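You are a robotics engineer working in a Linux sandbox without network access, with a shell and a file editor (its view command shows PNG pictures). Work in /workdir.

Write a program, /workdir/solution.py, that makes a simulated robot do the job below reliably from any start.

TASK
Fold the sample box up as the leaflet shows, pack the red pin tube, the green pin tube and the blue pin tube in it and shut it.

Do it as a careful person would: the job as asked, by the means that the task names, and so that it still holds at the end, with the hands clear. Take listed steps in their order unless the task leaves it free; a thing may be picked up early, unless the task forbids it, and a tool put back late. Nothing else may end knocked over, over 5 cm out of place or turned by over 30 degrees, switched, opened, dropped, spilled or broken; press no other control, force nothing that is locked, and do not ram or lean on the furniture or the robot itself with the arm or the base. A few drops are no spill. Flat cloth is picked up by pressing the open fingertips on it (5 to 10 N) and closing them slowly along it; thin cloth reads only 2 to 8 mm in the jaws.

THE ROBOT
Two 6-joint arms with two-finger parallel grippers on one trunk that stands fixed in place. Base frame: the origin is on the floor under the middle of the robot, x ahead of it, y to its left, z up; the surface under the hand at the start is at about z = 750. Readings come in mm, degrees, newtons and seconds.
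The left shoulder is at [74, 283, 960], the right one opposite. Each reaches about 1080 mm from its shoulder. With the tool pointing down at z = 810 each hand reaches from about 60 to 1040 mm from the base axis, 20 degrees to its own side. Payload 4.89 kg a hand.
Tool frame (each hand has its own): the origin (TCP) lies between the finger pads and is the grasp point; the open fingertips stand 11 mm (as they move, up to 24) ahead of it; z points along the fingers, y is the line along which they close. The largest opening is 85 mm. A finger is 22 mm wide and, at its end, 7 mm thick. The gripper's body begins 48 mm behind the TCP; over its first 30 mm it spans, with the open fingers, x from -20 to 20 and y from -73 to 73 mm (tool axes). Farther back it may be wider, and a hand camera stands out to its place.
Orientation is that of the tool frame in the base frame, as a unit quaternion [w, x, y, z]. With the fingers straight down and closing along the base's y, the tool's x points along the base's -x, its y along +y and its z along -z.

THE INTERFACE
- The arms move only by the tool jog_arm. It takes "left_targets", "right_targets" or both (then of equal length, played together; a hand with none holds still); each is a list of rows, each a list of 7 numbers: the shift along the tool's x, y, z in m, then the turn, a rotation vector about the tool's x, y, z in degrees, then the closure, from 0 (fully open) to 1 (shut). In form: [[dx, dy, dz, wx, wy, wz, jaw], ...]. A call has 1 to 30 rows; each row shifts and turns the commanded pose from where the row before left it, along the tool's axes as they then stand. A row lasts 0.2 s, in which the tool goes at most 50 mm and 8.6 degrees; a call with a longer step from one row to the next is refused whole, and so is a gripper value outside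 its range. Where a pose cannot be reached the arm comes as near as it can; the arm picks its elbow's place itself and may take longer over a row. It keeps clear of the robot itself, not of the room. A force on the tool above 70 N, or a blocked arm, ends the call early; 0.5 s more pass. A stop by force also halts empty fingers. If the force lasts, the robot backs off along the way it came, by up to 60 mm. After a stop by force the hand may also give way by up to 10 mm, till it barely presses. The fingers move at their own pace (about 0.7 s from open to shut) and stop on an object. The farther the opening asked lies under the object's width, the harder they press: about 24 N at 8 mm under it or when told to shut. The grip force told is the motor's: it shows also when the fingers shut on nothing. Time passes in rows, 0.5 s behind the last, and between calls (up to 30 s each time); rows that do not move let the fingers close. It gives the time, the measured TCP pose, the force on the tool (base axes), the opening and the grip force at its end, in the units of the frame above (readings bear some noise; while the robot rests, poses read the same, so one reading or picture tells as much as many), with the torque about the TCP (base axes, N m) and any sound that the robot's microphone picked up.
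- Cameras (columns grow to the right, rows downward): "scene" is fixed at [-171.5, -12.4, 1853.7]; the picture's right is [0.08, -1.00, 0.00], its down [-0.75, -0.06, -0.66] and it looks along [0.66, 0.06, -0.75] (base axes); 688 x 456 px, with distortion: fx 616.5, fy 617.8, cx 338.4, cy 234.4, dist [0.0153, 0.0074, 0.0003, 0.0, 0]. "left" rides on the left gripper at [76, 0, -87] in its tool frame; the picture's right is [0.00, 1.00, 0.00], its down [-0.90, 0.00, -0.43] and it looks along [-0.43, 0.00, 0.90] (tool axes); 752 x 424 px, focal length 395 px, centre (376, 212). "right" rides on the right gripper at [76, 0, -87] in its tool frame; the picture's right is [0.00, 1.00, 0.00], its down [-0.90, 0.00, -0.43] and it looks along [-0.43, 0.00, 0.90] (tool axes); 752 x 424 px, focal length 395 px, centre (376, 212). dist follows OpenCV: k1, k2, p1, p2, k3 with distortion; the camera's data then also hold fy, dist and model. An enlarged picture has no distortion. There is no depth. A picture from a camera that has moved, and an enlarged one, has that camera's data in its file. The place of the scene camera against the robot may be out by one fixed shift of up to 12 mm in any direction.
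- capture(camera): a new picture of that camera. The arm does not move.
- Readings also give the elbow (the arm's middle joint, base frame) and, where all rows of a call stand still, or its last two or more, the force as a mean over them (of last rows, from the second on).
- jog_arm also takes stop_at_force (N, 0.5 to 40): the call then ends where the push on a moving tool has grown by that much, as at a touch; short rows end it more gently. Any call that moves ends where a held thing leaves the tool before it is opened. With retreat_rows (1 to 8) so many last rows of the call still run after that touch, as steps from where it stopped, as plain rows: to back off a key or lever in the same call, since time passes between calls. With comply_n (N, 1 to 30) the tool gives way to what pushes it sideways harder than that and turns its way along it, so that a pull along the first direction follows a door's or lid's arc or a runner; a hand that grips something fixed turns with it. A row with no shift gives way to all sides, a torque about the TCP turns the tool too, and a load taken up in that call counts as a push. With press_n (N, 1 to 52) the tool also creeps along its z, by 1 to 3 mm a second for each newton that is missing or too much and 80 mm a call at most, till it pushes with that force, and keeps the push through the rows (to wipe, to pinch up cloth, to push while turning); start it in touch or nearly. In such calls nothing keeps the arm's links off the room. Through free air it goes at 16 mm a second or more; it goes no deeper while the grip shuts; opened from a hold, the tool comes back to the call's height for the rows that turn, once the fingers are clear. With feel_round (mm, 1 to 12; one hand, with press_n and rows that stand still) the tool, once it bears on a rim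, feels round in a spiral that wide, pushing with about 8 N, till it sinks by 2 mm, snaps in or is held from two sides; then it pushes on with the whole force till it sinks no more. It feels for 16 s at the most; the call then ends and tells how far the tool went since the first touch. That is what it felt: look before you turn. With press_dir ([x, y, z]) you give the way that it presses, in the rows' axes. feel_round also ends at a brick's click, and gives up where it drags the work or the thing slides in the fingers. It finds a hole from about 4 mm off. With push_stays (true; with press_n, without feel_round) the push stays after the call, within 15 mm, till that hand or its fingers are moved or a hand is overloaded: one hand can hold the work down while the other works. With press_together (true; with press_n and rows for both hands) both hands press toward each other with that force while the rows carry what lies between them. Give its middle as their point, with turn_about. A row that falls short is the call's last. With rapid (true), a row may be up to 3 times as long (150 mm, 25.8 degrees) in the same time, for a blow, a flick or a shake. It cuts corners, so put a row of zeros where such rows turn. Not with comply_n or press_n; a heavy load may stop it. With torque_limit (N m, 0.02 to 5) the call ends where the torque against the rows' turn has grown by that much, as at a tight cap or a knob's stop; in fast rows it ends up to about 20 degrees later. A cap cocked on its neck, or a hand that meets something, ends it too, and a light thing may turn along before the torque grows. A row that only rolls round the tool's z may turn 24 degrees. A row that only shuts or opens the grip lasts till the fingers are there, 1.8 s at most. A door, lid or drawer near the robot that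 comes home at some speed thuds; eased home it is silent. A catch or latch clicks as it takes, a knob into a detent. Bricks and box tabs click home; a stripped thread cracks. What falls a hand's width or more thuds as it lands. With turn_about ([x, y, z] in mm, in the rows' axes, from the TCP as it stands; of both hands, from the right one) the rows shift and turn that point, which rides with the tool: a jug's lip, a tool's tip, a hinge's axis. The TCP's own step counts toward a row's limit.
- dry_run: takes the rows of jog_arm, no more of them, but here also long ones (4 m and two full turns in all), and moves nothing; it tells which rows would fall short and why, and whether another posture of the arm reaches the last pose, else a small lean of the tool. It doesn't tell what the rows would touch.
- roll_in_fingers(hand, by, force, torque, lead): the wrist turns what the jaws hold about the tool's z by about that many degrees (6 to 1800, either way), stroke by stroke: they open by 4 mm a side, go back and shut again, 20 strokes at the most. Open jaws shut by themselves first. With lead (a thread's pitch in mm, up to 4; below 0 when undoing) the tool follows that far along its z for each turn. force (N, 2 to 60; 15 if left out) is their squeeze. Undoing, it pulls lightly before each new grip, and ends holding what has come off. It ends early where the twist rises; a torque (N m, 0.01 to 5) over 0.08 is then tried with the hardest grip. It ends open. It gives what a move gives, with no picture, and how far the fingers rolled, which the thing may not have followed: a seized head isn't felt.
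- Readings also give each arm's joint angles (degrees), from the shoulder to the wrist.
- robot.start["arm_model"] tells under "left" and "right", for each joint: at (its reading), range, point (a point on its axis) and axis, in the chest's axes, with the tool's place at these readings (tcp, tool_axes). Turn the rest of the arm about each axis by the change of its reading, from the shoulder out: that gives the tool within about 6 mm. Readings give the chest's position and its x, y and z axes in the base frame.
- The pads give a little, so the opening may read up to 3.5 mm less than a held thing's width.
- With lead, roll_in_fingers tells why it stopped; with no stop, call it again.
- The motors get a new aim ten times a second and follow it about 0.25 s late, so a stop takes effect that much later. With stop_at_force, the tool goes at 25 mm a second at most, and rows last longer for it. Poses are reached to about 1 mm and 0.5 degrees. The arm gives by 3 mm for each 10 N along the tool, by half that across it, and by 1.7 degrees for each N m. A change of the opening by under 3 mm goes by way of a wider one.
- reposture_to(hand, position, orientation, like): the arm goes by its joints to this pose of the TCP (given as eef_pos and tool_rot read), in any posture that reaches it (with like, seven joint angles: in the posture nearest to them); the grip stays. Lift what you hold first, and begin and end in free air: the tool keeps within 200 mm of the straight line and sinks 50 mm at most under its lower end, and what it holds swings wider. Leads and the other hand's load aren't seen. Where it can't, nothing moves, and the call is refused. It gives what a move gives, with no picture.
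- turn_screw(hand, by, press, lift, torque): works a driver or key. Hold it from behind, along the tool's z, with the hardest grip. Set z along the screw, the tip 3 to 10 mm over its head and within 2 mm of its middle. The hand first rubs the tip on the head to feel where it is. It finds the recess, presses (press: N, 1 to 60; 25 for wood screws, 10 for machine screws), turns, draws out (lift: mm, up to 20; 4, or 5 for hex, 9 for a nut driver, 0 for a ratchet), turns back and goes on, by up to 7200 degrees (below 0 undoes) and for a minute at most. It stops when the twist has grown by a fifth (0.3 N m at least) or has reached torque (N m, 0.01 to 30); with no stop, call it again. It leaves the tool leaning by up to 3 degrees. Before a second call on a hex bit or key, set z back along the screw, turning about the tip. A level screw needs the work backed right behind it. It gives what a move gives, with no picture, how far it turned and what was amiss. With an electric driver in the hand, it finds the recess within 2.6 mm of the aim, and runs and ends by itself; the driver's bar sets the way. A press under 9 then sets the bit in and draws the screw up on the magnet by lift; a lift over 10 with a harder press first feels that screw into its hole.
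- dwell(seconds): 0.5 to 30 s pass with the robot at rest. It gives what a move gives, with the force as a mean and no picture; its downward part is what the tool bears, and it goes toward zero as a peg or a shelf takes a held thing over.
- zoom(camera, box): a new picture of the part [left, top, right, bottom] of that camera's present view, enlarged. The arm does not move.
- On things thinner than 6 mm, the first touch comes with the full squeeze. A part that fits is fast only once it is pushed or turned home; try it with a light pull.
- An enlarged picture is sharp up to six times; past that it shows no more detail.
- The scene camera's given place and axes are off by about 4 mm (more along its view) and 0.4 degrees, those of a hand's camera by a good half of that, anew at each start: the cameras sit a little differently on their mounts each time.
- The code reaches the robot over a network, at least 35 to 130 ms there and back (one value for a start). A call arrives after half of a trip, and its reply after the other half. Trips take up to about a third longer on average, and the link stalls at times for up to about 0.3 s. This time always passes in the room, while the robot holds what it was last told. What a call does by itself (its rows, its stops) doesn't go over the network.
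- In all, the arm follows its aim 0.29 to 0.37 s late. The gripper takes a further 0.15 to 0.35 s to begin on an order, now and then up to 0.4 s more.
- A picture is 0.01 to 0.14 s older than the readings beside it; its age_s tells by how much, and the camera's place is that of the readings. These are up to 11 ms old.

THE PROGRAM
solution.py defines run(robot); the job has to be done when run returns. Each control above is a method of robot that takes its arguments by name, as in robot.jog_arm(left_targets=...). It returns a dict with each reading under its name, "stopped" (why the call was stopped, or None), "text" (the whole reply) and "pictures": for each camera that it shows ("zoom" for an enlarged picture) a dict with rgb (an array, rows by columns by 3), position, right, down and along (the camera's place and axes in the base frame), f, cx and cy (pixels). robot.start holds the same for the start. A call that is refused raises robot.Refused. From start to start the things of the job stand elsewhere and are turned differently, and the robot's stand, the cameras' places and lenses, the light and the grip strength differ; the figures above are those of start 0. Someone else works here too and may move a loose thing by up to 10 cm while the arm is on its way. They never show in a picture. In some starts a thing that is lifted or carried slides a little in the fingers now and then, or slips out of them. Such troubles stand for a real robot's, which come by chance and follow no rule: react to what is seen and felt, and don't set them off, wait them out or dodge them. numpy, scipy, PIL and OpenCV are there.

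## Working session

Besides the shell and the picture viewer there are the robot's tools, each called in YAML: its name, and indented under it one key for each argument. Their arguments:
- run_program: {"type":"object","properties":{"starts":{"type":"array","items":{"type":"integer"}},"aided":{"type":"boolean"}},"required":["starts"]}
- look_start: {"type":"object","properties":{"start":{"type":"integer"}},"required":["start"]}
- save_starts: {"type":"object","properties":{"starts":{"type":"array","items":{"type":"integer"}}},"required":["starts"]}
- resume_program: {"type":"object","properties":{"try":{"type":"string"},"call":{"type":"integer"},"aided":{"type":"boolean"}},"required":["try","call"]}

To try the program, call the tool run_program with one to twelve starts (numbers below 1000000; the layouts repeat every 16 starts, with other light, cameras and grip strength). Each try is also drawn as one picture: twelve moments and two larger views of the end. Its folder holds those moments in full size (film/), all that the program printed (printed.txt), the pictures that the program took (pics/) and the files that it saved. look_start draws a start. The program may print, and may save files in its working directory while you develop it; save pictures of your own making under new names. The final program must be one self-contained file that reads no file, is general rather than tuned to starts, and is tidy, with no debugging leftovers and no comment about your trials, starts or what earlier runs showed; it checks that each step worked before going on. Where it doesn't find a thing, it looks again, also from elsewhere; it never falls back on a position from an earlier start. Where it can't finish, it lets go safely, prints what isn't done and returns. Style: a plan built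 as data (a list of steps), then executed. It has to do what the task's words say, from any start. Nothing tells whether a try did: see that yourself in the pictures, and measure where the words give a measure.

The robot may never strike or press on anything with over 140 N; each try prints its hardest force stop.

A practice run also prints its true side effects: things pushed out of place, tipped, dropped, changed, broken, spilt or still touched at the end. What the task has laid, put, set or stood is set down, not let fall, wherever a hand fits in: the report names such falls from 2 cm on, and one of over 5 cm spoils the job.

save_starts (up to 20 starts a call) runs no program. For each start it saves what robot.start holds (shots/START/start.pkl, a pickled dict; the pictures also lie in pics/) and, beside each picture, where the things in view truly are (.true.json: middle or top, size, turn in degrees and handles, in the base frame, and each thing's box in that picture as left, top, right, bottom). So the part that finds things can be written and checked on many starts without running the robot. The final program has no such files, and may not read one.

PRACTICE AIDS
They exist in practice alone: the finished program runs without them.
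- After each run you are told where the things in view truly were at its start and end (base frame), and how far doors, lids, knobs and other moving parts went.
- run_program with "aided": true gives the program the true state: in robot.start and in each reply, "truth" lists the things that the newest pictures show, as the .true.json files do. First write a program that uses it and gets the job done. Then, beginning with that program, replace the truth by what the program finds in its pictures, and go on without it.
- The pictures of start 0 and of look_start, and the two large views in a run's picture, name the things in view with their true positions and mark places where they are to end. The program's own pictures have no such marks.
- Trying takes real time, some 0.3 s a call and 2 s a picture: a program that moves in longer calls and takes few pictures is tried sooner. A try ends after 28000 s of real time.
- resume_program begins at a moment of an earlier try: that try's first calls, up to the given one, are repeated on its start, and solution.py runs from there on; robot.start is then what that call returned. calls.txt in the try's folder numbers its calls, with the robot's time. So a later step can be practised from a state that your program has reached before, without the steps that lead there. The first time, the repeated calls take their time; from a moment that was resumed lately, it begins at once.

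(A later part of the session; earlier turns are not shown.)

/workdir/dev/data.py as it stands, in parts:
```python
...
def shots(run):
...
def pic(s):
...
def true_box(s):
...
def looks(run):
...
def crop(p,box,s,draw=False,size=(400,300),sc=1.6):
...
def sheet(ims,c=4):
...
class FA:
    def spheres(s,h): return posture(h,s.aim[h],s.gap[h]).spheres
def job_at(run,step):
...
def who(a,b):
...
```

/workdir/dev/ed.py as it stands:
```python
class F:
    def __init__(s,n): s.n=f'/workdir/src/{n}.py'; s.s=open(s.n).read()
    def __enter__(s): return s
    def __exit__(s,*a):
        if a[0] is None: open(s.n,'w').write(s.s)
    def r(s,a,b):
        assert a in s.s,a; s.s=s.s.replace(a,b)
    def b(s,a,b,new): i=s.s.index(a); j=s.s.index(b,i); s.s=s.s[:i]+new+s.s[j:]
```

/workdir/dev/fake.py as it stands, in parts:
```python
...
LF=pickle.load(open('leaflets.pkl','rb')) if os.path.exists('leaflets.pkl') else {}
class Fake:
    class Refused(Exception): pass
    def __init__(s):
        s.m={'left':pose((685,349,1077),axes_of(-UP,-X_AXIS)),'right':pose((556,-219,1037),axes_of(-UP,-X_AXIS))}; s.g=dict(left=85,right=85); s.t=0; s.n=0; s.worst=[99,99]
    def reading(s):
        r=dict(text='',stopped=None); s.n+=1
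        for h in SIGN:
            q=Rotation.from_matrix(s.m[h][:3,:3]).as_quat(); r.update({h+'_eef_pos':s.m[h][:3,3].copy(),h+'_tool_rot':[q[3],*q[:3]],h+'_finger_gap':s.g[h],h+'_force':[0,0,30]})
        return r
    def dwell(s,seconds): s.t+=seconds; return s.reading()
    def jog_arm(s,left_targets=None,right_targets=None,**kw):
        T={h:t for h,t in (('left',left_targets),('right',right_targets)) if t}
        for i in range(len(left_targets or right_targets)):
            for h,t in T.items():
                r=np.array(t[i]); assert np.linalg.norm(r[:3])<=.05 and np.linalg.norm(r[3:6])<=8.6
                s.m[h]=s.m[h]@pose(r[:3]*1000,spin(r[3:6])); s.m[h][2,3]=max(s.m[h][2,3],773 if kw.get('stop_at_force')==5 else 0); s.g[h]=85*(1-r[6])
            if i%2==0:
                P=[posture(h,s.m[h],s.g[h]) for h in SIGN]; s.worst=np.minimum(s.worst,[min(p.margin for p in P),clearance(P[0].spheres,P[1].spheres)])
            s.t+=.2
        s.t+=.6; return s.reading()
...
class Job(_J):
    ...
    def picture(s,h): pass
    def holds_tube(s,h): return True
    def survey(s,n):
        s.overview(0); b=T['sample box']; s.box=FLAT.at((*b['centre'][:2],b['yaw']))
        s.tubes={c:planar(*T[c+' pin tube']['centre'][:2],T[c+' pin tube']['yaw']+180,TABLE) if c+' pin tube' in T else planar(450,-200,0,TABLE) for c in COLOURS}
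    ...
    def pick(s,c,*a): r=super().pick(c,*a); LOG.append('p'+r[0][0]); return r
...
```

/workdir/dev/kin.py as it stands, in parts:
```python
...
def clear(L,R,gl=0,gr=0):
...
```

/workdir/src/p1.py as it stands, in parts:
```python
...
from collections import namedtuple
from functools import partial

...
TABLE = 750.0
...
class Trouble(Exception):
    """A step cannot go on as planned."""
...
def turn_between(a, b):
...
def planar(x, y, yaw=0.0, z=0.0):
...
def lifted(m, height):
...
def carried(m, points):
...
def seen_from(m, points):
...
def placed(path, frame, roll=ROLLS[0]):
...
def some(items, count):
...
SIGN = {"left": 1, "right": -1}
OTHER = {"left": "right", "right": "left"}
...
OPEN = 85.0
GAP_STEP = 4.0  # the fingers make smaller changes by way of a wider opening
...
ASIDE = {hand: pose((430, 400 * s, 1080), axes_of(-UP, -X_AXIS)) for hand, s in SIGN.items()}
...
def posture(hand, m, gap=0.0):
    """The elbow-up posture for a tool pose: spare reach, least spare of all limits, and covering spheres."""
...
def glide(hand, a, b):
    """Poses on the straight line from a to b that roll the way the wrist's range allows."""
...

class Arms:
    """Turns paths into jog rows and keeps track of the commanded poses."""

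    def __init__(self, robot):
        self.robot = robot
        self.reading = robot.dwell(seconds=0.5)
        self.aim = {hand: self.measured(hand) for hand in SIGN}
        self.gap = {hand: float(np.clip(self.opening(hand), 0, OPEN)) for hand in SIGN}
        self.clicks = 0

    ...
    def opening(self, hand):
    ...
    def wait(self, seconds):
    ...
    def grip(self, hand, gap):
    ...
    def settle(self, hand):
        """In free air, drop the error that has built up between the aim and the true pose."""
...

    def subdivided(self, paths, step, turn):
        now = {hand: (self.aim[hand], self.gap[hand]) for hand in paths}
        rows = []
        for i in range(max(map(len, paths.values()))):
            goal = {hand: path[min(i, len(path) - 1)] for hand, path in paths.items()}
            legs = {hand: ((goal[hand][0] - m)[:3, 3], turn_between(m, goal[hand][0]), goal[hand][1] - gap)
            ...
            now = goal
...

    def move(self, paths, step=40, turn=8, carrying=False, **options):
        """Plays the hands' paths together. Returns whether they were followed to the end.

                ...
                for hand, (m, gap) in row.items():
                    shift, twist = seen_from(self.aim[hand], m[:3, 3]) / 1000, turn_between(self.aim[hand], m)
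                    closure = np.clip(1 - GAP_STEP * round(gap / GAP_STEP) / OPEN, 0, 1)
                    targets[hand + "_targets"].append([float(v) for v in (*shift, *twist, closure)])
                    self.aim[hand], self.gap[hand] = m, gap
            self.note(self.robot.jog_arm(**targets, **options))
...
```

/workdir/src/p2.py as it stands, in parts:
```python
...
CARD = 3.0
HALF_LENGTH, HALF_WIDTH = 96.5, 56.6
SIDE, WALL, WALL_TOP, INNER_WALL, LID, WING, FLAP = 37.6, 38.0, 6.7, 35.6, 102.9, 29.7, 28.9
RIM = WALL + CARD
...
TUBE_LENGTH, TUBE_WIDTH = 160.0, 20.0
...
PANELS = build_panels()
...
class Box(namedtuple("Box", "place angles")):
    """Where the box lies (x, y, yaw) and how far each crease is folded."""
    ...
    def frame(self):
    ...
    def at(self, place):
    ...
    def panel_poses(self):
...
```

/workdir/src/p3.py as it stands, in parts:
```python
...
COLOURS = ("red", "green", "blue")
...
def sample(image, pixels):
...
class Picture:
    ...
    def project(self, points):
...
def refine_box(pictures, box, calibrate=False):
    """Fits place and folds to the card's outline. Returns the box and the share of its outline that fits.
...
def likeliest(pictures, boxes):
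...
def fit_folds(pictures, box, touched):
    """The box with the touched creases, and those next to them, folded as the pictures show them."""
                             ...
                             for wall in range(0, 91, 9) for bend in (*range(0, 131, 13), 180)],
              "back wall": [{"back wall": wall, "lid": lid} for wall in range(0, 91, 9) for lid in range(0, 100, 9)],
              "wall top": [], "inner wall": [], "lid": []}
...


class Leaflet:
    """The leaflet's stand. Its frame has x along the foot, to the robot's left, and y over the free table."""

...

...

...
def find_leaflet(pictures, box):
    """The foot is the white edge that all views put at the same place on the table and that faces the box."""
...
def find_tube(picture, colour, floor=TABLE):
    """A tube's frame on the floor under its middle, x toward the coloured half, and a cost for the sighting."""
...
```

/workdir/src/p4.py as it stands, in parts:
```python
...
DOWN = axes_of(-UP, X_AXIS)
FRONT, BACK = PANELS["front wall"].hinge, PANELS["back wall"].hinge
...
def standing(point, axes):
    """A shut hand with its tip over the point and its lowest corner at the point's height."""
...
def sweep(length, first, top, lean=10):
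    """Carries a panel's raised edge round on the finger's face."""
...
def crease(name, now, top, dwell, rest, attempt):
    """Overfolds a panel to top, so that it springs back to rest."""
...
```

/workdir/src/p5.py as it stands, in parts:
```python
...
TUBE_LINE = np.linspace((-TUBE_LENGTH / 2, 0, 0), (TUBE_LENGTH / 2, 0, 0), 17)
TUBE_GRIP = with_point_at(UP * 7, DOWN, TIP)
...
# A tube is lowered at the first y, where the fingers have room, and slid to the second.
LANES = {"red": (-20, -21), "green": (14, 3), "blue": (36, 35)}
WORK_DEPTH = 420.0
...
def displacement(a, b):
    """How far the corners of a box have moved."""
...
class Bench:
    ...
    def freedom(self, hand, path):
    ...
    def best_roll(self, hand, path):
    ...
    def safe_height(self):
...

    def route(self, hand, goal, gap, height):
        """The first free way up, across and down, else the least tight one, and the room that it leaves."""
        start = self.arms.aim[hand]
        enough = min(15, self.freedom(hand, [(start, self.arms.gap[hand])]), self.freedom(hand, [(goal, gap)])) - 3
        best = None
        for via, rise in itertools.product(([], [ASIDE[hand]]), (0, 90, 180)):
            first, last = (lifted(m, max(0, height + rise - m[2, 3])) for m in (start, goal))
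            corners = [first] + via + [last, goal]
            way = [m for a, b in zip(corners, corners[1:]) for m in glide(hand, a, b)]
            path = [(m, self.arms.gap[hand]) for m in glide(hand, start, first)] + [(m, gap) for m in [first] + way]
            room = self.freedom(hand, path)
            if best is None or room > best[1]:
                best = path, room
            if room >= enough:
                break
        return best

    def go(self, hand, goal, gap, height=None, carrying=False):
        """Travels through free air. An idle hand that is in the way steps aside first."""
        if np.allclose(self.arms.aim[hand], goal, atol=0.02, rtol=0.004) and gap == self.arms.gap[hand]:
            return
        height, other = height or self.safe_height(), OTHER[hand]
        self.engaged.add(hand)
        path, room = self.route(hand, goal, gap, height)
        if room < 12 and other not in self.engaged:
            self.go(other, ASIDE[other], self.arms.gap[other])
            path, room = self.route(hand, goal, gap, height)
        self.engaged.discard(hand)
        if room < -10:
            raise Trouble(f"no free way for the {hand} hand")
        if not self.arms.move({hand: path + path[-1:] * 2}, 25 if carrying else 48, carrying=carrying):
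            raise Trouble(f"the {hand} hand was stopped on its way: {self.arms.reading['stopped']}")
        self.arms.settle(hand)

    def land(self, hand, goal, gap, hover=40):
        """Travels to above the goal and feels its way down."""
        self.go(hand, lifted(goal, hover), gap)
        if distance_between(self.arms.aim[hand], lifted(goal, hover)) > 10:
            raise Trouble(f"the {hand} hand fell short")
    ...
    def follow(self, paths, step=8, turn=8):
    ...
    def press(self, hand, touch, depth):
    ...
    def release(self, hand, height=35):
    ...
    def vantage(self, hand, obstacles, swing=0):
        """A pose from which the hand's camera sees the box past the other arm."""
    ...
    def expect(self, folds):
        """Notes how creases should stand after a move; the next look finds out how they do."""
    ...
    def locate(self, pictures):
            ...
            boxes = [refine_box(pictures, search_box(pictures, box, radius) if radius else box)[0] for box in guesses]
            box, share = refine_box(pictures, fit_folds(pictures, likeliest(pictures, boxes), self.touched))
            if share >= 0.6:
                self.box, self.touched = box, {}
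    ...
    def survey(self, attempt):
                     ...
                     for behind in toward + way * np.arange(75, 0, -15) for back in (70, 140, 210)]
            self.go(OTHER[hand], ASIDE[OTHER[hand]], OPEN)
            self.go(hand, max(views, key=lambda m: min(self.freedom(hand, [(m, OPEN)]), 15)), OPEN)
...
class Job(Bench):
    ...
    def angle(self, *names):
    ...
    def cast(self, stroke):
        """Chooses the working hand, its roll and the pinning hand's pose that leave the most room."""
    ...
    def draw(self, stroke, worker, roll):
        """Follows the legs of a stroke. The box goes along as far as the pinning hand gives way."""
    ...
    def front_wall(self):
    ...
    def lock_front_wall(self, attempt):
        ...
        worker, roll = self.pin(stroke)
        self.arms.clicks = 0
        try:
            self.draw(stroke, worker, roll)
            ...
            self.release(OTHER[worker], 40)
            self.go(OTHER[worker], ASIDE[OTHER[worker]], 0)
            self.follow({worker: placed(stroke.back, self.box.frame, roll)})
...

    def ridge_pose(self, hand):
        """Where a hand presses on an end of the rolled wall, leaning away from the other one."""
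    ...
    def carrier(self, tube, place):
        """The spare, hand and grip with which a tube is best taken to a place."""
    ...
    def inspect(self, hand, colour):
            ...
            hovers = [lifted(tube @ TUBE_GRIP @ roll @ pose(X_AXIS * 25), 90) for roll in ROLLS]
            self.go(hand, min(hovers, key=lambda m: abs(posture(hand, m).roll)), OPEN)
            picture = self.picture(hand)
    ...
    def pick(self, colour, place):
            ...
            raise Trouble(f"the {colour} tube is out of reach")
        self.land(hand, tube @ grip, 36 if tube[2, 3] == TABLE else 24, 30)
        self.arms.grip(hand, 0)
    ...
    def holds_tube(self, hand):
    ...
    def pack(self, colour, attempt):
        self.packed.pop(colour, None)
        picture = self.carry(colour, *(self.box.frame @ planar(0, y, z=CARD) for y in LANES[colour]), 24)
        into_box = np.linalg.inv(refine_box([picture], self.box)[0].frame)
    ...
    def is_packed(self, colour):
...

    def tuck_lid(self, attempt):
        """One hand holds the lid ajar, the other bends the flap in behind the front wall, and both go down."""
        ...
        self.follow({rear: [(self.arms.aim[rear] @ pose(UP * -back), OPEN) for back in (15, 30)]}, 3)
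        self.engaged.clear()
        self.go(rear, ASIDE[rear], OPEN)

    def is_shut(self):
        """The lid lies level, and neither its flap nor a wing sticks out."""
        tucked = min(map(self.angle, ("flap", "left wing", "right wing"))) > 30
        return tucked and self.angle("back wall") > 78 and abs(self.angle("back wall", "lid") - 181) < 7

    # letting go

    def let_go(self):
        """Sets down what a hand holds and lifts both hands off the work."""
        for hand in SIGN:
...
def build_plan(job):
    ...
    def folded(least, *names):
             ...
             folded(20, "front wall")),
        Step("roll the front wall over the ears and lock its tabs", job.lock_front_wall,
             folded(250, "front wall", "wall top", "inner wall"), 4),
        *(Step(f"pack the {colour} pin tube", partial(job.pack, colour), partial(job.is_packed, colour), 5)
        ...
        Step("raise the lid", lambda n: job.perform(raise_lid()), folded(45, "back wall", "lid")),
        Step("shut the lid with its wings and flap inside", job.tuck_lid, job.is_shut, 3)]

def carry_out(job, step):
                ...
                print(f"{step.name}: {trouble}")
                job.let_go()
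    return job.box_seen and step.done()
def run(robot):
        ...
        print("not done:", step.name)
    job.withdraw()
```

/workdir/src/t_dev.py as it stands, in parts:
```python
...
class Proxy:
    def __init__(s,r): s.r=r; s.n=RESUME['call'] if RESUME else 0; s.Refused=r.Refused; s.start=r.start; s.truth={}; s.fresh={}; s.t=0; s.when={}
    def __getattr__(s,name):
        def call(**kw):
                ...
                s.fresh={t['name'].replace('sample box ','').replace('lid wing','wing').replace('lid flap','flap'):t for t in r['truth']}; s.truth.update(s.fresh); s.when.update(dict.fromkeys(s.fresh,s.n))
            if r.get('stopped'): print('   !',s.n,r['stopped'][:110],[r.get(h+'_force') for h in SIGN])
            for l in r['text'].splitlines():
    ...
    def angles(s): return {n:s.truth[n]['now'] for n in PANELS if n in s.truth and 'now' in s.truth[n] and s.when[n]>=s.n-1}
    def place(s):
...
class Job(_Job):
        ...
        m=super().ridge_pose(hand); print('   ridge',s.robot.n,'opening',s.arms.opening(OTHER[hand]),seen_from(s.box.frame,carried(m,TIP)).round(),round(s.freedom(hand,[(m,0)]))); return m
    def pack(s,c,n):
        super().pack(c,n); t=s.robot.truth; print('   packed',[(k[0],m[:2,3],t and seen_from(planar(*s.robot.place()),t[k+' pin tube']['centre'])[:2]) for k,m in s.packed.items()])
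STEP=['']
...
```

```bash
cd /workdir/dev; cat > /tmp/a.py <<'EOF'
exec(open('/workdir/dev/data.py').read())
j=job_at('051_start7','fold up the right wing'); st=crease('right wing',0,180,1,95,0); c=j.cast(st)
j.arms.aim['right']=lifted(c.hold,-5); v=j.vantage('left',posture('right',c.hold).spheres); j.arms.aim['left']=v; j.arms.gap['left']=85
print(v[:3,3],j.freedom('left',[(v,85)]))
s,g=placed(st.legs[0],j.box.frame,c.roll)[0]; path,room=j.route('left',lifted(s,25),0,j.safe_height()); print(room,[(m[:3,3].round().tolist(),who(posture('left',m,g).spheres,j.arms.spheres('right'))) for m,g in path[::2]])
j=job_at('051_start9','pack the blue'); s=[s for s in shots('051_start9') if s['call']==322][0]; j.arms.aim=s['aim']
for h in SIGN: p=posture(h,s['aim'][h]); print(h,s['aim'][h][:3,3],p[:3],j.freedom(h,[(s['aim'][h],85)]),j.route(h,ASIDE[h],85,850)[1])
print(j.carrier(j.tubes['blue'],j.box.frame)[:2])
ims=[]
S=shots('051_start13'); b=Box(*S[7]['box']); P=[pic(s) for s in S[:8]]
print(find_leaflet(P,b),[[x and round(x[1],1) for x in (find_tube(p,c) for p in P)] for c in COLOURS])
EOF
python3 /tmp/a.py | sed 's/\.0//g; s/np.float64//g'
```

```text
[ 468.2   53.7 1075.7] 43.63069814769075
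23.187114784340537 [([468, 54, 1076], (44, (8, 31))), ([505, 55, 1060], (49, (0, 22))), ([580, 58, 1029], (28, (3, 17))), ([654, 60, 998], (40, (4, 17))), ([728, 63, 967], (76, (4, 25))), ([802, 65, 936], (130, (0, 19))), ([802, 65, 807], (65, (22, 16)))]
left [ 525.  -159.6  868.3] ((163.4504103031012), (78), (-68.60246030729114)) 17.136685286506705 17.136685286506705
right [ 667.3    5.8 1066.7] ((138.45146301373995), (52.20381548649487), (15.693043000665808)) 17.136685286506705 -46.91969406475829
((39.87200722153212), 'right')
<__main__.Leaflet object at 0x7f5eebf93750> [[None, None, None, None, None, None, None, None], [None, (2.3), None, None, None, None, None, None], [None, (2.4), None, None, None, None, None, None]]
```

```bash
cd /workdir/dev; grep -c "would meet" ../runs/051*/log.txt | tr '\n' ' '; grep -h -m2 -i "dry" ../runs/0[0-3]*/log.txt ../runs/0[0-3]*/printed.txt 2>/dev/null | head -3 | cut -c1-300; grep -n "dry_run" *.py | head -4 | cut -c1-250; tail -12 ../runs/051_start9/calls.txt | tr '\n' ';'; cat > /tmp/a.py <<'EOF'
import sys; sys.path.insert(0,'.')
exec(open('data.py').read())
t=open('fake.py').read(); exec(t[t.index('class Fake'):t.index('_J=Job')])
j=job_at('051_start9','pack the blue'); s=[s for s in shots('051_start9') if s['call']==322][0]
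r=Fake(); r.m=dict(s['aim']); j.arms=Arms(r); j.tubes['blue']=find_tube(pic(s),'blue')[0]; j.inspect=lambda *a:0; j.holds_tube=lambda h:1
R=j.route
def route(h,g,*a): x=R(h,g,*a); print(h,g[:3,3],round(x[1])); return x
j.route=route
print(j.engaged)
j.pick('blue',j.box.frame@planar(0,35,z=3))
EOF
python3 /tmp/a.py 2>&1 | tail -12
```

```text
../runs/051_start10/log.txt:0 ../runs/051_start11/log.txt:0 ../runs/051_start12/log.txt:0 ../runs/051_start13/log.txt:0 ../runs/051_start15/log.txt:0 ../runs/051_start2/log.txt:0 ../runs/051_start4/log.txt:0 ../runs/051_start7/log.txt:3 ../runs/051_start8/log.txt:0 ../runs/051_start9/log.txt:1 319 883.3 s capture;320 890.5 s jog_arm;321 891.4 s jog_arm;322 891.5 s capture;323 894.3 s jog_arm;324 896.5 s jog_arm;325 898.2 s jog_arm;326 900.2 s jog_arm;327 903.0 s jog_arm;328 904.8 s jog_arm;329 906.7 s jog_arm;330 908.5 s jog_arm;set()
left [ 543.4 -150.4  810.8] 17
```

```bash
cd /workdir/dev; cat > /tmp/a.py <<'EOF'
exec(open('data.py').read())
ims=[]
for k in (8,4):
    for s in [l for l in looks(f'051_start{k}') if l[0]['step'].startswith('shut')][0]:
        b=true_box(s); ims.append(crop(pic(s),b.at((*carried(b.frame,(0,-40,0))[:2],b.place[2])),s,size=(600,400),sc=2.3))
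sheet(ims,2)
EOF
python3 /tmp/a.py
```

```text
(no output)
```

View /workdir/dev/v.png

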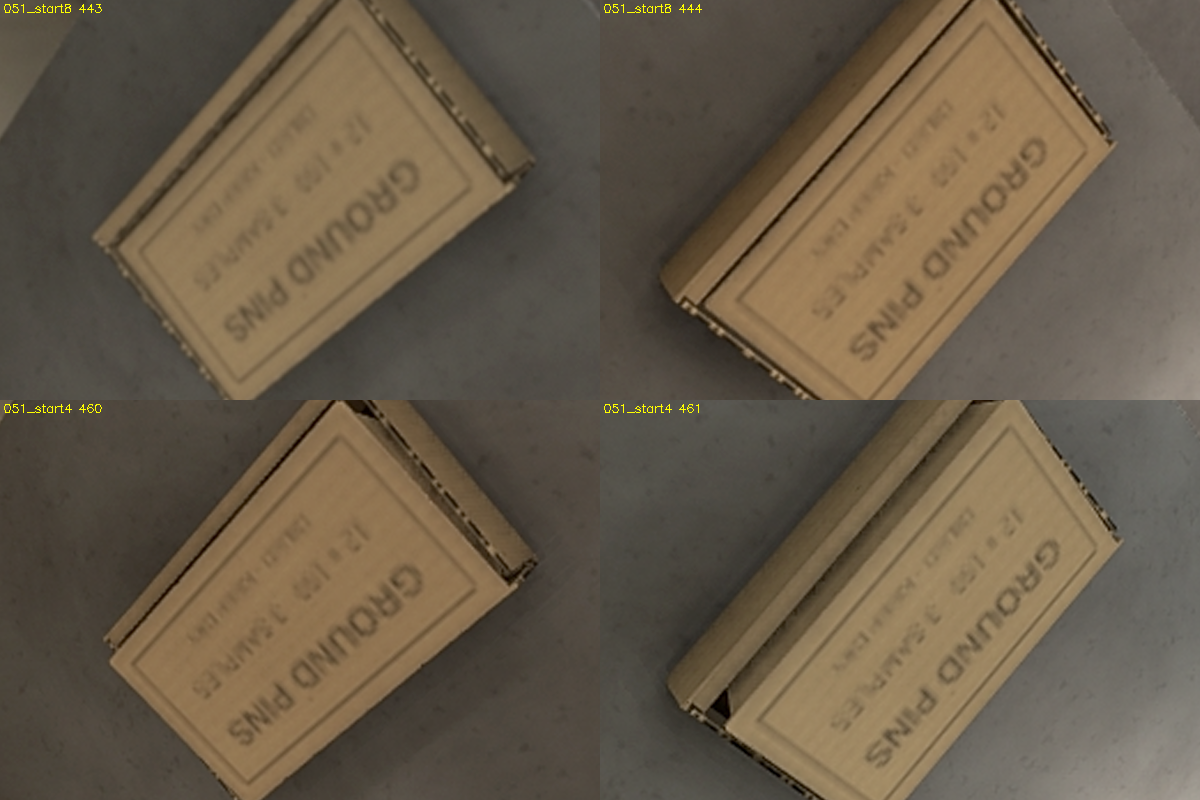

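```bash
cd /workdir/dev; cat > /tmp/e.py <<'EOF'
exec(open('ed.py').read())
with F('p1') as f:
    f.r('''class Arms:
''','''def jog_row(a, b, gap):
    closure = np.clip(1 - GAP_STEP * round(gap / GAP_STEP) / OPEN, 0, 1)
    return [float(v) for v in (*seen_from(a, b[:3, 3]) / 1000, *turn_between(a, b), closure)]


class Arms:
''')
    f.b("                    shift, twist = seen_from(self.aim[hand]","                    self.aim[hand], self.gap[hand] = m, gap",'''                    targets[hand + "_targets"].append(jog_row(self.aim[hand], m, gap))
''')
    f.r('''    def subdivided(''','''    def would_meet(self, hand, path):
        """Whether the robot finds its other arm in the way of a path."""
        path = some(path, 30)
        rows = [jog_row(a, *b) for a, b in zip([self.aim[hand]] + [m for m, _ in path], path)]
        return "other arm" in self.robot.dry_run(**{hand + "_targets": rows})["text"]

    def subdivided(''')
with F('p3') as f:
    f.r('''class Leaflet:''','''def fit_lid(pictures, box):
    """The box with its lid where the print on it lines up in two pictures, or None if it does so nowhere."""
    grid = np.array([[(x, y, -CARD / 2) for x in range(-84, 85, 2)] for y in range(102, 191, 2)])

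    def likeness(guess):
        patches = [sample(p.light, p.project(carried(guess.panel_poses()["lid"], grid))) for p in pictures]
        a, b = ((cv2.GaussianBlur(patch, (0, 0), 1) - cv2.GaussianBlur(patch, (0, 0), 3)).ravel() for patch in patches)
        return 2 * a @ b / (a @ a + b @ b + 1e-5 * len(a))

    guesses = [box.folded({"back wall": 87, "lid": lid, "flap": 87}) for lid in range(70, 103)]
    best = max(guesses, key=likeness)
    return best if likeness(best) > 0.35 else None


class Leaflet:''')
with F('p5') as f:
    f.r('"green": (14, 3)','"green": (14, 7)')
    f.r("for y in LANES[colour]), 24)","for y in LANES[colour]), 28)")
    f.b("    def route","    def land",'''    def route(self, hand, goal, gap, height):
        """The first roomy way up, across and down, else the least tight one, and the room that it leaves."""
        start, options = self.arms.aim[hand], []
        ends = self.freedom(hand, [(start, self.arms.gap[hand])]), self.freedom(hand, [(goal, gap)])
        for via, rise in itertools.product(([], [ASIDE[hand]]), (0, 90, 180, 270)):
            first, last = (lifted(m, max(0, height + rise - m[2, 3])) for m in (start, goal))
            corners = [first] + via + [last, goal]
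            way = [m for a, b in zip(corners, corners[1:]) for m in glide(hand, a, b)]
            path = [(m, self.arms.gap[hand]) for m in glide(hand, start, first)] + [(m, gap) for m in [first] + way]
            room = self.freedom(hand, path)
            if room > min(-10, ends[0] - 5) and not self.arms.would_meet(hand, path):
                options.append((path, room))
                if room > min(30, *ends) - 5:
                    break
        return max(options, key=lambda option: option[1], default=(None, -np.inf))

    def go(self, hand, goal, gap, height=None, carrying=False):
        """Travels through free air. An idle hand that is in the way steps aside first."""
        if np.allclose(self.arms.aim[hand], goal, atol=0.02, rtol=0.004) and gap == self.arms.gap[hand]:
            return
        height = height or self.safe_height()
        self.engaged.add(hand)
        path, room = self.route(hand, goal, gap, height)
        if room < 15 and OTHER[hand] not in self.engaged:
            with suppress(Trouble):
                self.step_aside(OTHER[hand])
            path, room = self.route(hand, goal, gap, height)
        self.engaged.discard(hand)
        if not path:
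            raise Trouble(f"no free way for the {hand} hand")
        if not self.arms.move({hand: path + path[-1:] * 2}, 25 if carrying else 48, carrying=carrying):
            raise Trouble(f"the {hand} hand was stopped on its way: {self.arms.reading['stopped']}")
        self.arms.settle(hand)

    def step_aside(self, hand):
        self.go(hand, ASIDE[hand], OPEN)

''')
    f.r("self.go(OTHER[hand], ASIDE[OTHER[hand]], OPEN)","self.step_aside(OTHER[hand])")
    f.r("self.go(OTHER[worker], ASIDE[OTHER[worker]], 0)","self.step_aside(OTHER[worker])")
    f.r("self.go(rear, ASIDE[rear], OPEN)","self.step_aside(rear)")
    f.r("""            self.go(hand, min(hovers""","""            self.step_aside(OTHER[hand])
            self.go(hand, min(hovers""")
    f.r("""        self.land(hand, tube @ grip""","""        self.step_aside(OTHER[hand])
        self.land(hand, tube @ grip""")
    f.r("""            box, share = refine_box(pictures, fit_folds(pictures, likeliest(pictures, boxes), self.touched))
""","""            shut = fit_lid(pictures, boxes[0]) if self.box.angles["lid"] > 60 else None
            box, share = refine_box(pictures, shut or fit_folds(pictures, likeliest(pictures, boxes), self.touched))
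""")
    f.r("        self.arms.clicks = 0\n","        if attempt == 0:\n            self.arms.clicks = 0\n")
    f.r("    def ridge_pose",'''    def is_locked(self):
        return self.arms.clicks > 0 and sum(self.front_wall()) > 250

    def ridge_pose''')
    f.r("""job.lock_front_wall,
             folded(250, "front wall", "wall top", "inner wall"), 4)""","job.lock_front_wall, job.is_locked, 5)")
    f.r("    def tuck_lid(self, attempt):",'''    def shut_lid(self, attempt):
        if self.angle("back wall", "lid") < 150:
            return self.tuck_lid()
        touch = self.box.frame @ standing(np.array([0, -35, RIM + 1]), DOWN)
        hand = max(SIGN, key=lambda side: posture(side, touch).reach)
        touch = touch @ self.best_roll(hand, [(touch, 0)])
        self.go(hand, lifted(touch, 55), 0)
        self.expect({"back wall": 87, "lid": 95})
        self.arms.move({hand: [(touch, 0)]}, 4, stop_at_force=12)
        self.arms.wait(15)
        self.release(hand)

    def tuck_lid(self):''')
    f.r("job.tuck_lid, job.is_shut, 3)","job.shut_lid, job.is_shut, 4)")
    f.b("    def is_shut","    # letting go",'''    def is_shut(self):
        """The lid can only stay level with its wings and flap inside."""
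        return self.angle("back wall") > 78 and self.angle("back wall", "lid") > 176

''')
    f.r("""        self.engaged.clear()

    def withdraw(self):
        for hand in SIGN:
            self.go(hand, ASIDE[hand], OPEN)
""","""        self.engaged.clear()
        for hand in (*SIGN, *SIGN):
            with suppress(Trouble):
                self.step_aside(hand)
""")
    f.r("lifts both hands off the work","takes both hands clear of the work")
    f.r("    job.withdraw()","    job.let_go()")
with F('p1') as f: f.r("from functools","from contextlib import suppress\nfrom functools")
with F('t_dev') as f:
    f.r("            if r.get('stopped'):","            if name=='dry_run':\n                if 'meet' in r['text'] or not s.dry: print('   dry',s.n,r['text'][:150].replace('\\n',' '))\n                s.dry=1; return r\n            if STEP[0].startswith('roll') and r.get('right_finger_gap',99)<39: print('   gap',s.n,r['right_finger_gap'],r['right_finger_force'],[round(85*(1-x[6])) for x in kw.get('right_targets',[])][-22:])\n            if r.get('stopped'):")
    f.r("s.r=r; s.n=","s.r=r; s.dry=0; s.n=")
    f.r("    def pack(s,c,n):","    def holds_tube(s,h):\n        x=super().holds_tube(h); s.width=s.arms.opening(h) if x else getattr(s,'width',0); return x\n    def pack(s,c,n):")
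    f.r("print('   packed',","print('   packed',s.width,")
with F('../dev/fake') as f: f.r("    def dwell","    def dry_run(s,**k): return dict(text='')\n    def dwell"); f.r("    def holds_tube(s,h): return True","    def holds_tube(s,h): return True\n    def is_locked(s): return True")
EOF
python3 /tmp/e.py; cat > /tmp/a.py <<'EOF'
t=open('data.py').read(); exec(t)
src=open('../src/p3.py').read(); exec(src[src.index('def fit_lid'):src.index('class Leaflet')].replace('return best if likeness(best) > 0.35 else None','return best.angles["lid"],round(float(likeness(best)),2)'))
for r in ['050_start3','050_start5']+[f'051_start{k}' for k in (2,4,8,10,11,15)]:
    L=looks(r); a=[l for l in L if l[0]['step'].startswith('shut')][0]; b=[l for l in L if l[0]['step'].startswith('raise')][0]; out=[]
    for l in (a,b):
        P=[pic(s) for s in l]; out.append(fit_lid(P,refine_box(P,Box(*a[0]['box']))[0]))
    A=true_box(a[1]).angles; print(r,round(A['lid']+A['back wall']-87),out)
EOF
python3 /tmp/a.py; ./fk | sed -E 's/ R50 R45 L42 [LR][0-9]+ L35 L50 R50 R50 R32 ridge-88.21/ std/; s/L42 L36 L42//' | grep -E "<<|FAIL|:|Error"; ./mk "resume=051_start12:roll"
```

```text
050_start3 57 [(97, 0.95), (75, 0.27)]
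050_start5 56 [(96, 0.98), (70, 0.13)]
051_start2 86 [(85, 0.98), (76, 0.25)]
051_start4 35 [(86, 0.96), (70, 0.13)]
051_start8 54 [(96, 0.98), (70, 0.17)]
051_start10 86 [(87, 0.94), (77, 0.31)]
051_start11 36 [(86, 0.96), (72, 0.19)]
051_start15 37 [(85, 0.98), (70, 0.25)]
051_start12 call 263 roll the front wall over the ears and lock its tabs
```

```bash
cd /workdir/dev; sed -i 's/likeness(best) > 0.35/likeness(best) > 0.55/' ../src/p3.py; ./mk "resume=051_start12:roll"
```

```text
051_start12 call 263 roll the front wall over the ears and lock its tabs
```

resume_program:
  try: "051_start12"
  call: 263
  aided: true

```text
start 12: the program ran to its end; ended at 1545 s after 385 calls; force stops 0; side effects: none; picture: runs/052_start12/film.png
truly, at the start (base frame, mm): sample box middle [848.0, 16.0, 751.0], turned 55.0 degrees; red pin tube middle [555.0, -78.0, 760.0], turned -167.0 degrees; sample box inside top [847.0, 17.0, 753.0], turned 55.0 degrees; green pin tube middle [656.0, -109.0, 760.0], turned -126.0 degrees; blue pin tube middle [741.0, -221.0, 760.0], turned -38.0 degrees; sample box lid flap middle [674.0, 138.0, 751.0], turned to 0.0 degrees (shut 90.0, open 0.0); sample box left lid wing middle [666.0, 15.0, 751.0], turned to 0.0 degrees (shut 90.0, open 0.0); sample box lid middle [729.0, 100.0, 751.0], turned to -0.0 degrees (shut 90.0, open 0.0); sample box left back ear middle [721.0, -36.0, 751.0], turned to 0.0 degrees (shut 90.0, open 0.0); sample box right lid wing middle [787.0, 188.0, 751.0], turned to 0.0 degrees (shut 90.0, open 0.0); sample box back wall middle [786.0, 59.0, 751.0], turned to -0.0 degrees (shut 90.0, open 0.0); sample box right back ear middle [853.0, 153.0, 751.0], turned to 0.0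 degrees (shut 90.0, open 0.0); sample box left side middle [782.0, -79.0, 751.0], turned to 0.0 degrees (shut 90.0, open 0.0); sample box left front ear middle [845.0, -123.0, 751.0], turned to 0.0 degrees (shut 90.0, open 0.0); sample box right side middle [915.0, 110.0, 751.0], turned to 0.0 degrees (shut 90.0, open 0.0)
truly, at the end (base frame, mm): sample box middle [628.0, -87.0, 751.0], turned -43.0 degrees; sample box inside top [629.0, -86.0, 753.0], turned -43.0 degrees; sample box wall top middle [591.0, -126.0, 790.0], turned to 83.7 degrees (shut 90.0, open 0.0); sample box front wall middle [589.0, -128.0, 771.0], turned to 89.2 degrees (shut 90.0, open 0.0); sample box inner wall middle [594.0, -123.0, 772.0], turned to 95.2 degrees (shut 90.0, open 0.0); sample box lid flap middle [597.0, -120.0, 770.0], turned to 83.4 degrees (shut 90.0, open 0.0)
truly, parts that move: sample box lid flap turns from 90 (shut) to 0 (open) degrees: 0 at the start, 0 to 103.9 on the way, 83.4 at the end; sample box left lid wing turns from 90 (shut) to 0 (open) degrees: 0 at the start, 0 to 170.1 on the way, 94.1 at the end; sample box lid turns from 90 (shut) to 0 (open) degrees: -0 at the start, -0.1 to 95.9 on the way, 95.9 at the end; sample box left back ear turns from 90 (shut) to 0 (open) degrees: 0 at the start, -12 to 167.6 on the way, 89.2 at the end; sample box right lid wing turns from 90 (shut) to 0 (open) degrees: 0 at the start, 0 to 170.6 on the way, 95.1 at the end; sample box back wall turns from 90 (shut) to 0 (open) degrees: -0 at the start, -0.2 to 90.8 on the way, 86.9 at the end; sample box right back ear turns from 90 (shut) to 0 (open) degrees: 0 at the start, -27.3 to 168.3 on the way, 89.2 at the end; sample box left side turns from 90 (shut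) to 0 (open) degrees: 0 at the start, 0 to 139.9 on the way, 89.6 at the end
```

```bash
cd /workdir/dev; ./l '052*' | sed -E "s/ ?[RL](S|FE|BE)-?[0-9]+//g; s/[(),']//g" | grep -v " tube [0-9]\|cast" | cut -c1-170
```

```text
## 264 roll the front wall over the ears and lock its tabs
 dry 265 every row is in reach
 gap 277 28.7 16.5 [40 40 40 40 40 40 40 40 40 40 36 36 36 32 32 32 28 28 28 24 24 24]
 gap 278 30.4 32.8 [24 20 20 20 20 20 16 16 12 0 0 0 0 0 0 0 0 0]
 gap 279 30.4 32.7 []
 gap 280 31.0 32.7 []
 gap 282 31.0 32.4 []
roll the front wall over the ears and lock its tabs: the wall is not rolled up between the fingers
 look 296 t800 [683.1 61.2 -44.1] FW93 WT17 IW76 cpu3.2 err [0.1 0.2 -0.1] FW51+42 WT58-42 IW15+61
 gap 309 33.3 4.3 [68 68 68 68 68 68 68 68 68 68 68 60 56 48 44 40 40 40 36 36 36 32]
 gap 310 17.7 37.5 [28 24 24 24 24 20 20 20 20 20 16 16 12 0 0 0 0 0 0 0 0 0]
 gap 311 17.7 36.1 []
 gap 312 17.2 36.1 []
 gap 314 17.2 36.1 []
roll the front wall over the ears and lock its tabs: the wall is not rolled up between the fingers
 look 326 t872 [692.8 71.1 -43.4] FW72 WT42 IW55 cpu3.7 err [-8.2 -8.9 -0.4] FW51+21 WT58-16 IW41+14
 gap 339 32.0 3.5 [68 68 68 68 68 68 68 68 68 68 60 56 48 44 40 40 40 36 36 36 32 32]
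 gap 340 21.9 35.9 [28 24 24 24 24 20 20 20 20 20 16 16 12 0 0 0 0 0 0 0 0 0]
 gap 341 21.5 35.5 []
 gap 342 21.3 33.3 []
 gap 344 18.9 30.8 []
roll the front wall over the ears and lock its tabs: the wall is not rolled up between the fingers
 look 358 t948 [709.8 87.5 -42.4] FW70 WT29 IW75 cpu3.4 err [-0.2 0.5 -0.4] FW52+19 WT39-11
 gap 371 32.5 1.4 [68 68 68 68 68 68 68 68 68 68 60 56 48 44 40 40 40 36 36 36 32 32]
 gap 372 9.4 26.8 [28 24 24 24 24 20 20 20 20 20 16 16 12 0 0 0 0 0 0 0 0 0]
 gap 373 9.4 26.6 []
 gap 374 9.4 26.6 []
 ridge 374 opening 9.4 [-76 -53 49] 21
 gap 377 9.4 26.3 []
 gap 378 9.4 26.5 []
 gap 379 9.4 27.8 []
 gap 380 9.8 7.3 [8 8 8]
 > 380 heard: click click
 gap 381 9.8 6.5 []
 gap 382 9.8 7.6 []
 gap 385 9.8 7.0 []
 look 395 t1030 [715.8 89.5 -42.4] FW92 WT100 IW76 cpu3.4 err [-0.2 0.5 -0.4] WT87+14 IW92-16-6-5-6
## 395 pack the red pin tube
 ! 410 stopped in row 10 right hand: the force on the tool changed by as much as was asked; the commanded pose now [[0.4 -0.1 0.0] [-0.9 0.3 0.7]]
 packed 20.1 [r [-1. -19] [-0.7 -19.8]]
 look 424 t1078 [714.6 88.2 -42.6] FW92 WT100 IW76 err [-0.4 0.2 0.4] WT87+14 IW92-16-6-5-6
## 424 pack the green pin tube
 packed 19.8 [r [0.3 -32.1] [-1.1 -31.1] g [-0.1 7.5] [0.2 7.1]]
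 look 455 t1123 [714.8 88.3 -42.6] FW92 WT100 IW76 err [-0.2 0.3 0.4] WT87+14 IW92-16-6-5-6
## 455 pack the blue pin tube
 ! 470 stopped in row 9 right hand: the force on the tool changed by as much as was asked; the commanded pose now l [[0.4 -1.1 0.1] [-0.4 0.9 0.6]]
 packed 20.1 [r [0.3 -32.1] [-1.1 -31.1] g [1.8 1.7] [0.1 2.8] b [-0.8 35.3] [-0.9 36.1]]
 look 484 t1167 [715 88.2 -42.6] FW92 WT100 IW76 err [-0 0.2 0.4] WT87+14 IW92-16-6-5-6
## 484 bring the lid within reach of both hands
 look 503 t1202 [625.6 -81.6 -43.3] FW92 WT100 IW76 err [-0.4 0.4 -0.3] WT84+16 IW95-18-6-5-6
## 503 fold up the left wing
 look 529 t1258 [629 -83.6 -43.3] FW92 WT100 IW76 LW95 cpu1.8 err [-0 0.4 -0.3] WT84+16 IW95-18-6-5-6
## 529 fold up the right wing
 look 553 t1321 [629.1 -83.5 -43.4] FW92 WT100 IW76 RW98 LW95 cpu1.7 err [0.1 0.5 -0.4] WT84+16 IW95-18-6-5-6
## 553 fold up the flap
 look 582 t1390 [629.2 -83.8 -43.4] FW92 WT100 IW76 F54 RW98 LW95 cpu1.8 err [0.2 0.2 -0.4] WT84+16 IW95-18-6-5-6
## 582 raise the lid
 look 605 t1451 [629.9 -84.1 -43.3] FW92 WT100 IW76 BW50 L13 F64 RW94 LW96 cpu5.9 err [-0.1 -0.1 -0.3] WT84+16 IW95-18 L22-9 F52+12-6-5
## 605 shut the lid with its wings and flap inside
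 ! 626 stopped in row 1 left hand: the held thing left the tool; the commanded pose is now the measured one [[0.6 -0.1 -0.4] [-0.3 -0.1 -1.1]]
 look 642 t1535 [628.2 -86.8 -43.4] FW92 WT100 IW76 BW87 L96 F87 RW94 LW96 cpu1.2 err [0.2 0.2 -0.4] WT84+17 IW95-19-6-6+4
```

```bash
cd /workdir/dev; cat > /tmp/e.py <<'EOF'
exec(open('ed.py').read())
with F('p4') as f:
    f.r('''def prise(length, attempt):
    """Legs that press on a flat panel's edge and take it up by friction, with a fresh bite half way."""''',
'''def prise(length, attempt, onward=()):
    """Legs that press on a flat panel's edge and take it up by friction, in two bites, and push on from there."""''')
    f.r("""        legs += [push, lift + [(length + 7, lift[-1][1])]]
""","""        legs += [push, lift + [(length + 7, lift[-1][1])]]
    legs[-1][-1:-1] = onward
""")
    f.r("""    length = INNER_WALL + WALL_TOP / 2
    legs = prise(length, attempt) * int(2 * wall + bend < 22) + [sweep(length, 15, 100)]
    legs = [placed(leg, FRONT @ planar(WALL + WALL_TOP / 2, 0)) for leg in legs]
""","""    level = [(x, 23) for x in (12, 7, 2, -2, -2, -2)]  # a level push keeps the wall top flat
    legs = prise(INNER_WALL, attempt, level) * int(2 * wall + bend < 22) + [sweep(INNER_WALL, 15, 100)]
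    legs = [placed(leg, PANELS["inner wall"].hinge) for leg in legs]
""")
with F('p5') as f:
    f.r('{"red": (-20, -21), "green": (14, 7), "blue": (36, 35)}','{"red": (31, 33), "green": (-3, 9), "blue": (-22, -21)}')
    f.b("        try:\n            self.draw(stroke","    def is_locked",'''        self.draw(stroke, worker, roll)
        self.arms.wait(1)
        if self.arms.opening(worker) < 5 * CARD:
            self.release(holder)
            self.press(holder, self.ridge_pose(holder), 22)
            for gap in (8, 0, 8, 12):
                if self.arms.clicks < 2:
                    self.arms.grip(worker, gap)
                    self.arms.wait(1)
            self.release(holder, 40)
            self.step_aside(holder)
        self.follow({worker: placed(stroke.back, self.box.frame, roll)})
        self.release(worker, 70)
        self.release(holder)

''')
    f.r("        if attempt == 0:\n            self.arms.clicks","        holder = OTHER[worker]\n        if attempt == 0:\n            self.arms.clicks")
    f.b("            if self.holds_tube(hand):\n                self.arms.move({hand: [(lifted(aim","        self.engaged.clear()\n        for hand in (*SIGN",'''            if self.holds_tube(hand) and self.carrying:
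                self.arms.move({hand: [(lifted(aim, TABLE + (TUBE_GRIP - aim)[2, 3]), 0)]}, 5, stop_at_force=8)
                self.arms.grip(hand, TUBE_WIDTH + 8)
            elif self.arms.opening(hand) > self.arms.gap[hand] + 1:
                self.arms.grip(hand, max(50, self.arms.opening(hand)))
        for hand in sorted(SIGN, key=lambda hand: -self.arms.aim[hand][2, 3]):
            if self.arms.aim[hand][2, 3] < self.safe_height():
                self.release(hand, 50)
        self.carrying = False
''')
    f.r("        self.packed = {}\n","        self.packed, self.carrying = {}, False\n")
    f.r("""        self.arms.grip(hand, 0)
        self.follow({hand: [(lifted(tube @ grip""","""        self.arms.grip(hand, 0)
        self.carrying = True
        self.follow({hand: [(lifted(tube @ grip""")
    f.r("""        self.arms.grip(hand, gap)
        self.release(hand, 50)
        return self.inspect""","""        self.arms.grip(hand, gap)
        self.carrying = False
        self.release(hand, 50)
        return self.inspect""")
    f.r("if self.holds_tube(hand) and self.carrying:","if self.holds_tube(hand):")
    f.r("return self.arms.gap[hand] == 0 and abs(","return self.carrying and self.arms.gap[hand] == 0 and abs(")
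    f.b("    def is_packed","    # the lid",'''    def is_packed(self, colour):
        """The tube lies on the base, clear of where the wings and the flap will come."""
        if colour not in self.packed:
            return False
        x, y, _ = carried(self.packed[colour], TUBE_LINE).T
        return abs(x).max() < TUBE_LENGTH / 2 + 4.5 and -31 < y.min() and y.max() < HALF_WIDTH - TUBE_WIDTH / 2

''')
    f.b("            shut = fit_lid(","            if share >= 0.6",'''            shut = fit_lid(pictures, boxes[0]) if self.box.angles["lid"] > 60 else None
            box = likeliest(pictures, boxes)
            for _ in range(3):
                before, (box, share) = box, refine_box(pictures, shut or fit_folds(pictures, box, self.touched))
                if displacement(before, box) < 3:
                    break
''')
with F('t_dev') as f:
    f.b("            if STEP[0].startswith('roll')","            if r.get('stopped'):","")
    f.r("if 'meet' in r['text'] or not s.dry","if 'meet' in r['text']")
EOF
python3 /tmp/e.py; python3 fake.py 4 | cut -c1-250; ./mk
```

```text
4 T-312 T103 T-452 R50 None-inf pr R50 pr drag l [686. 134. -46.] R50 R45 L42 L16 L35 L50 R50 R50 R32 ridge-88/21 pr pr pr drag l [613. -49. -46.] L46 R46 L42 L36 L42 <<shut the lid with its wings and flap inside [49. -3.]>> | t964 n326 cpu22
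```

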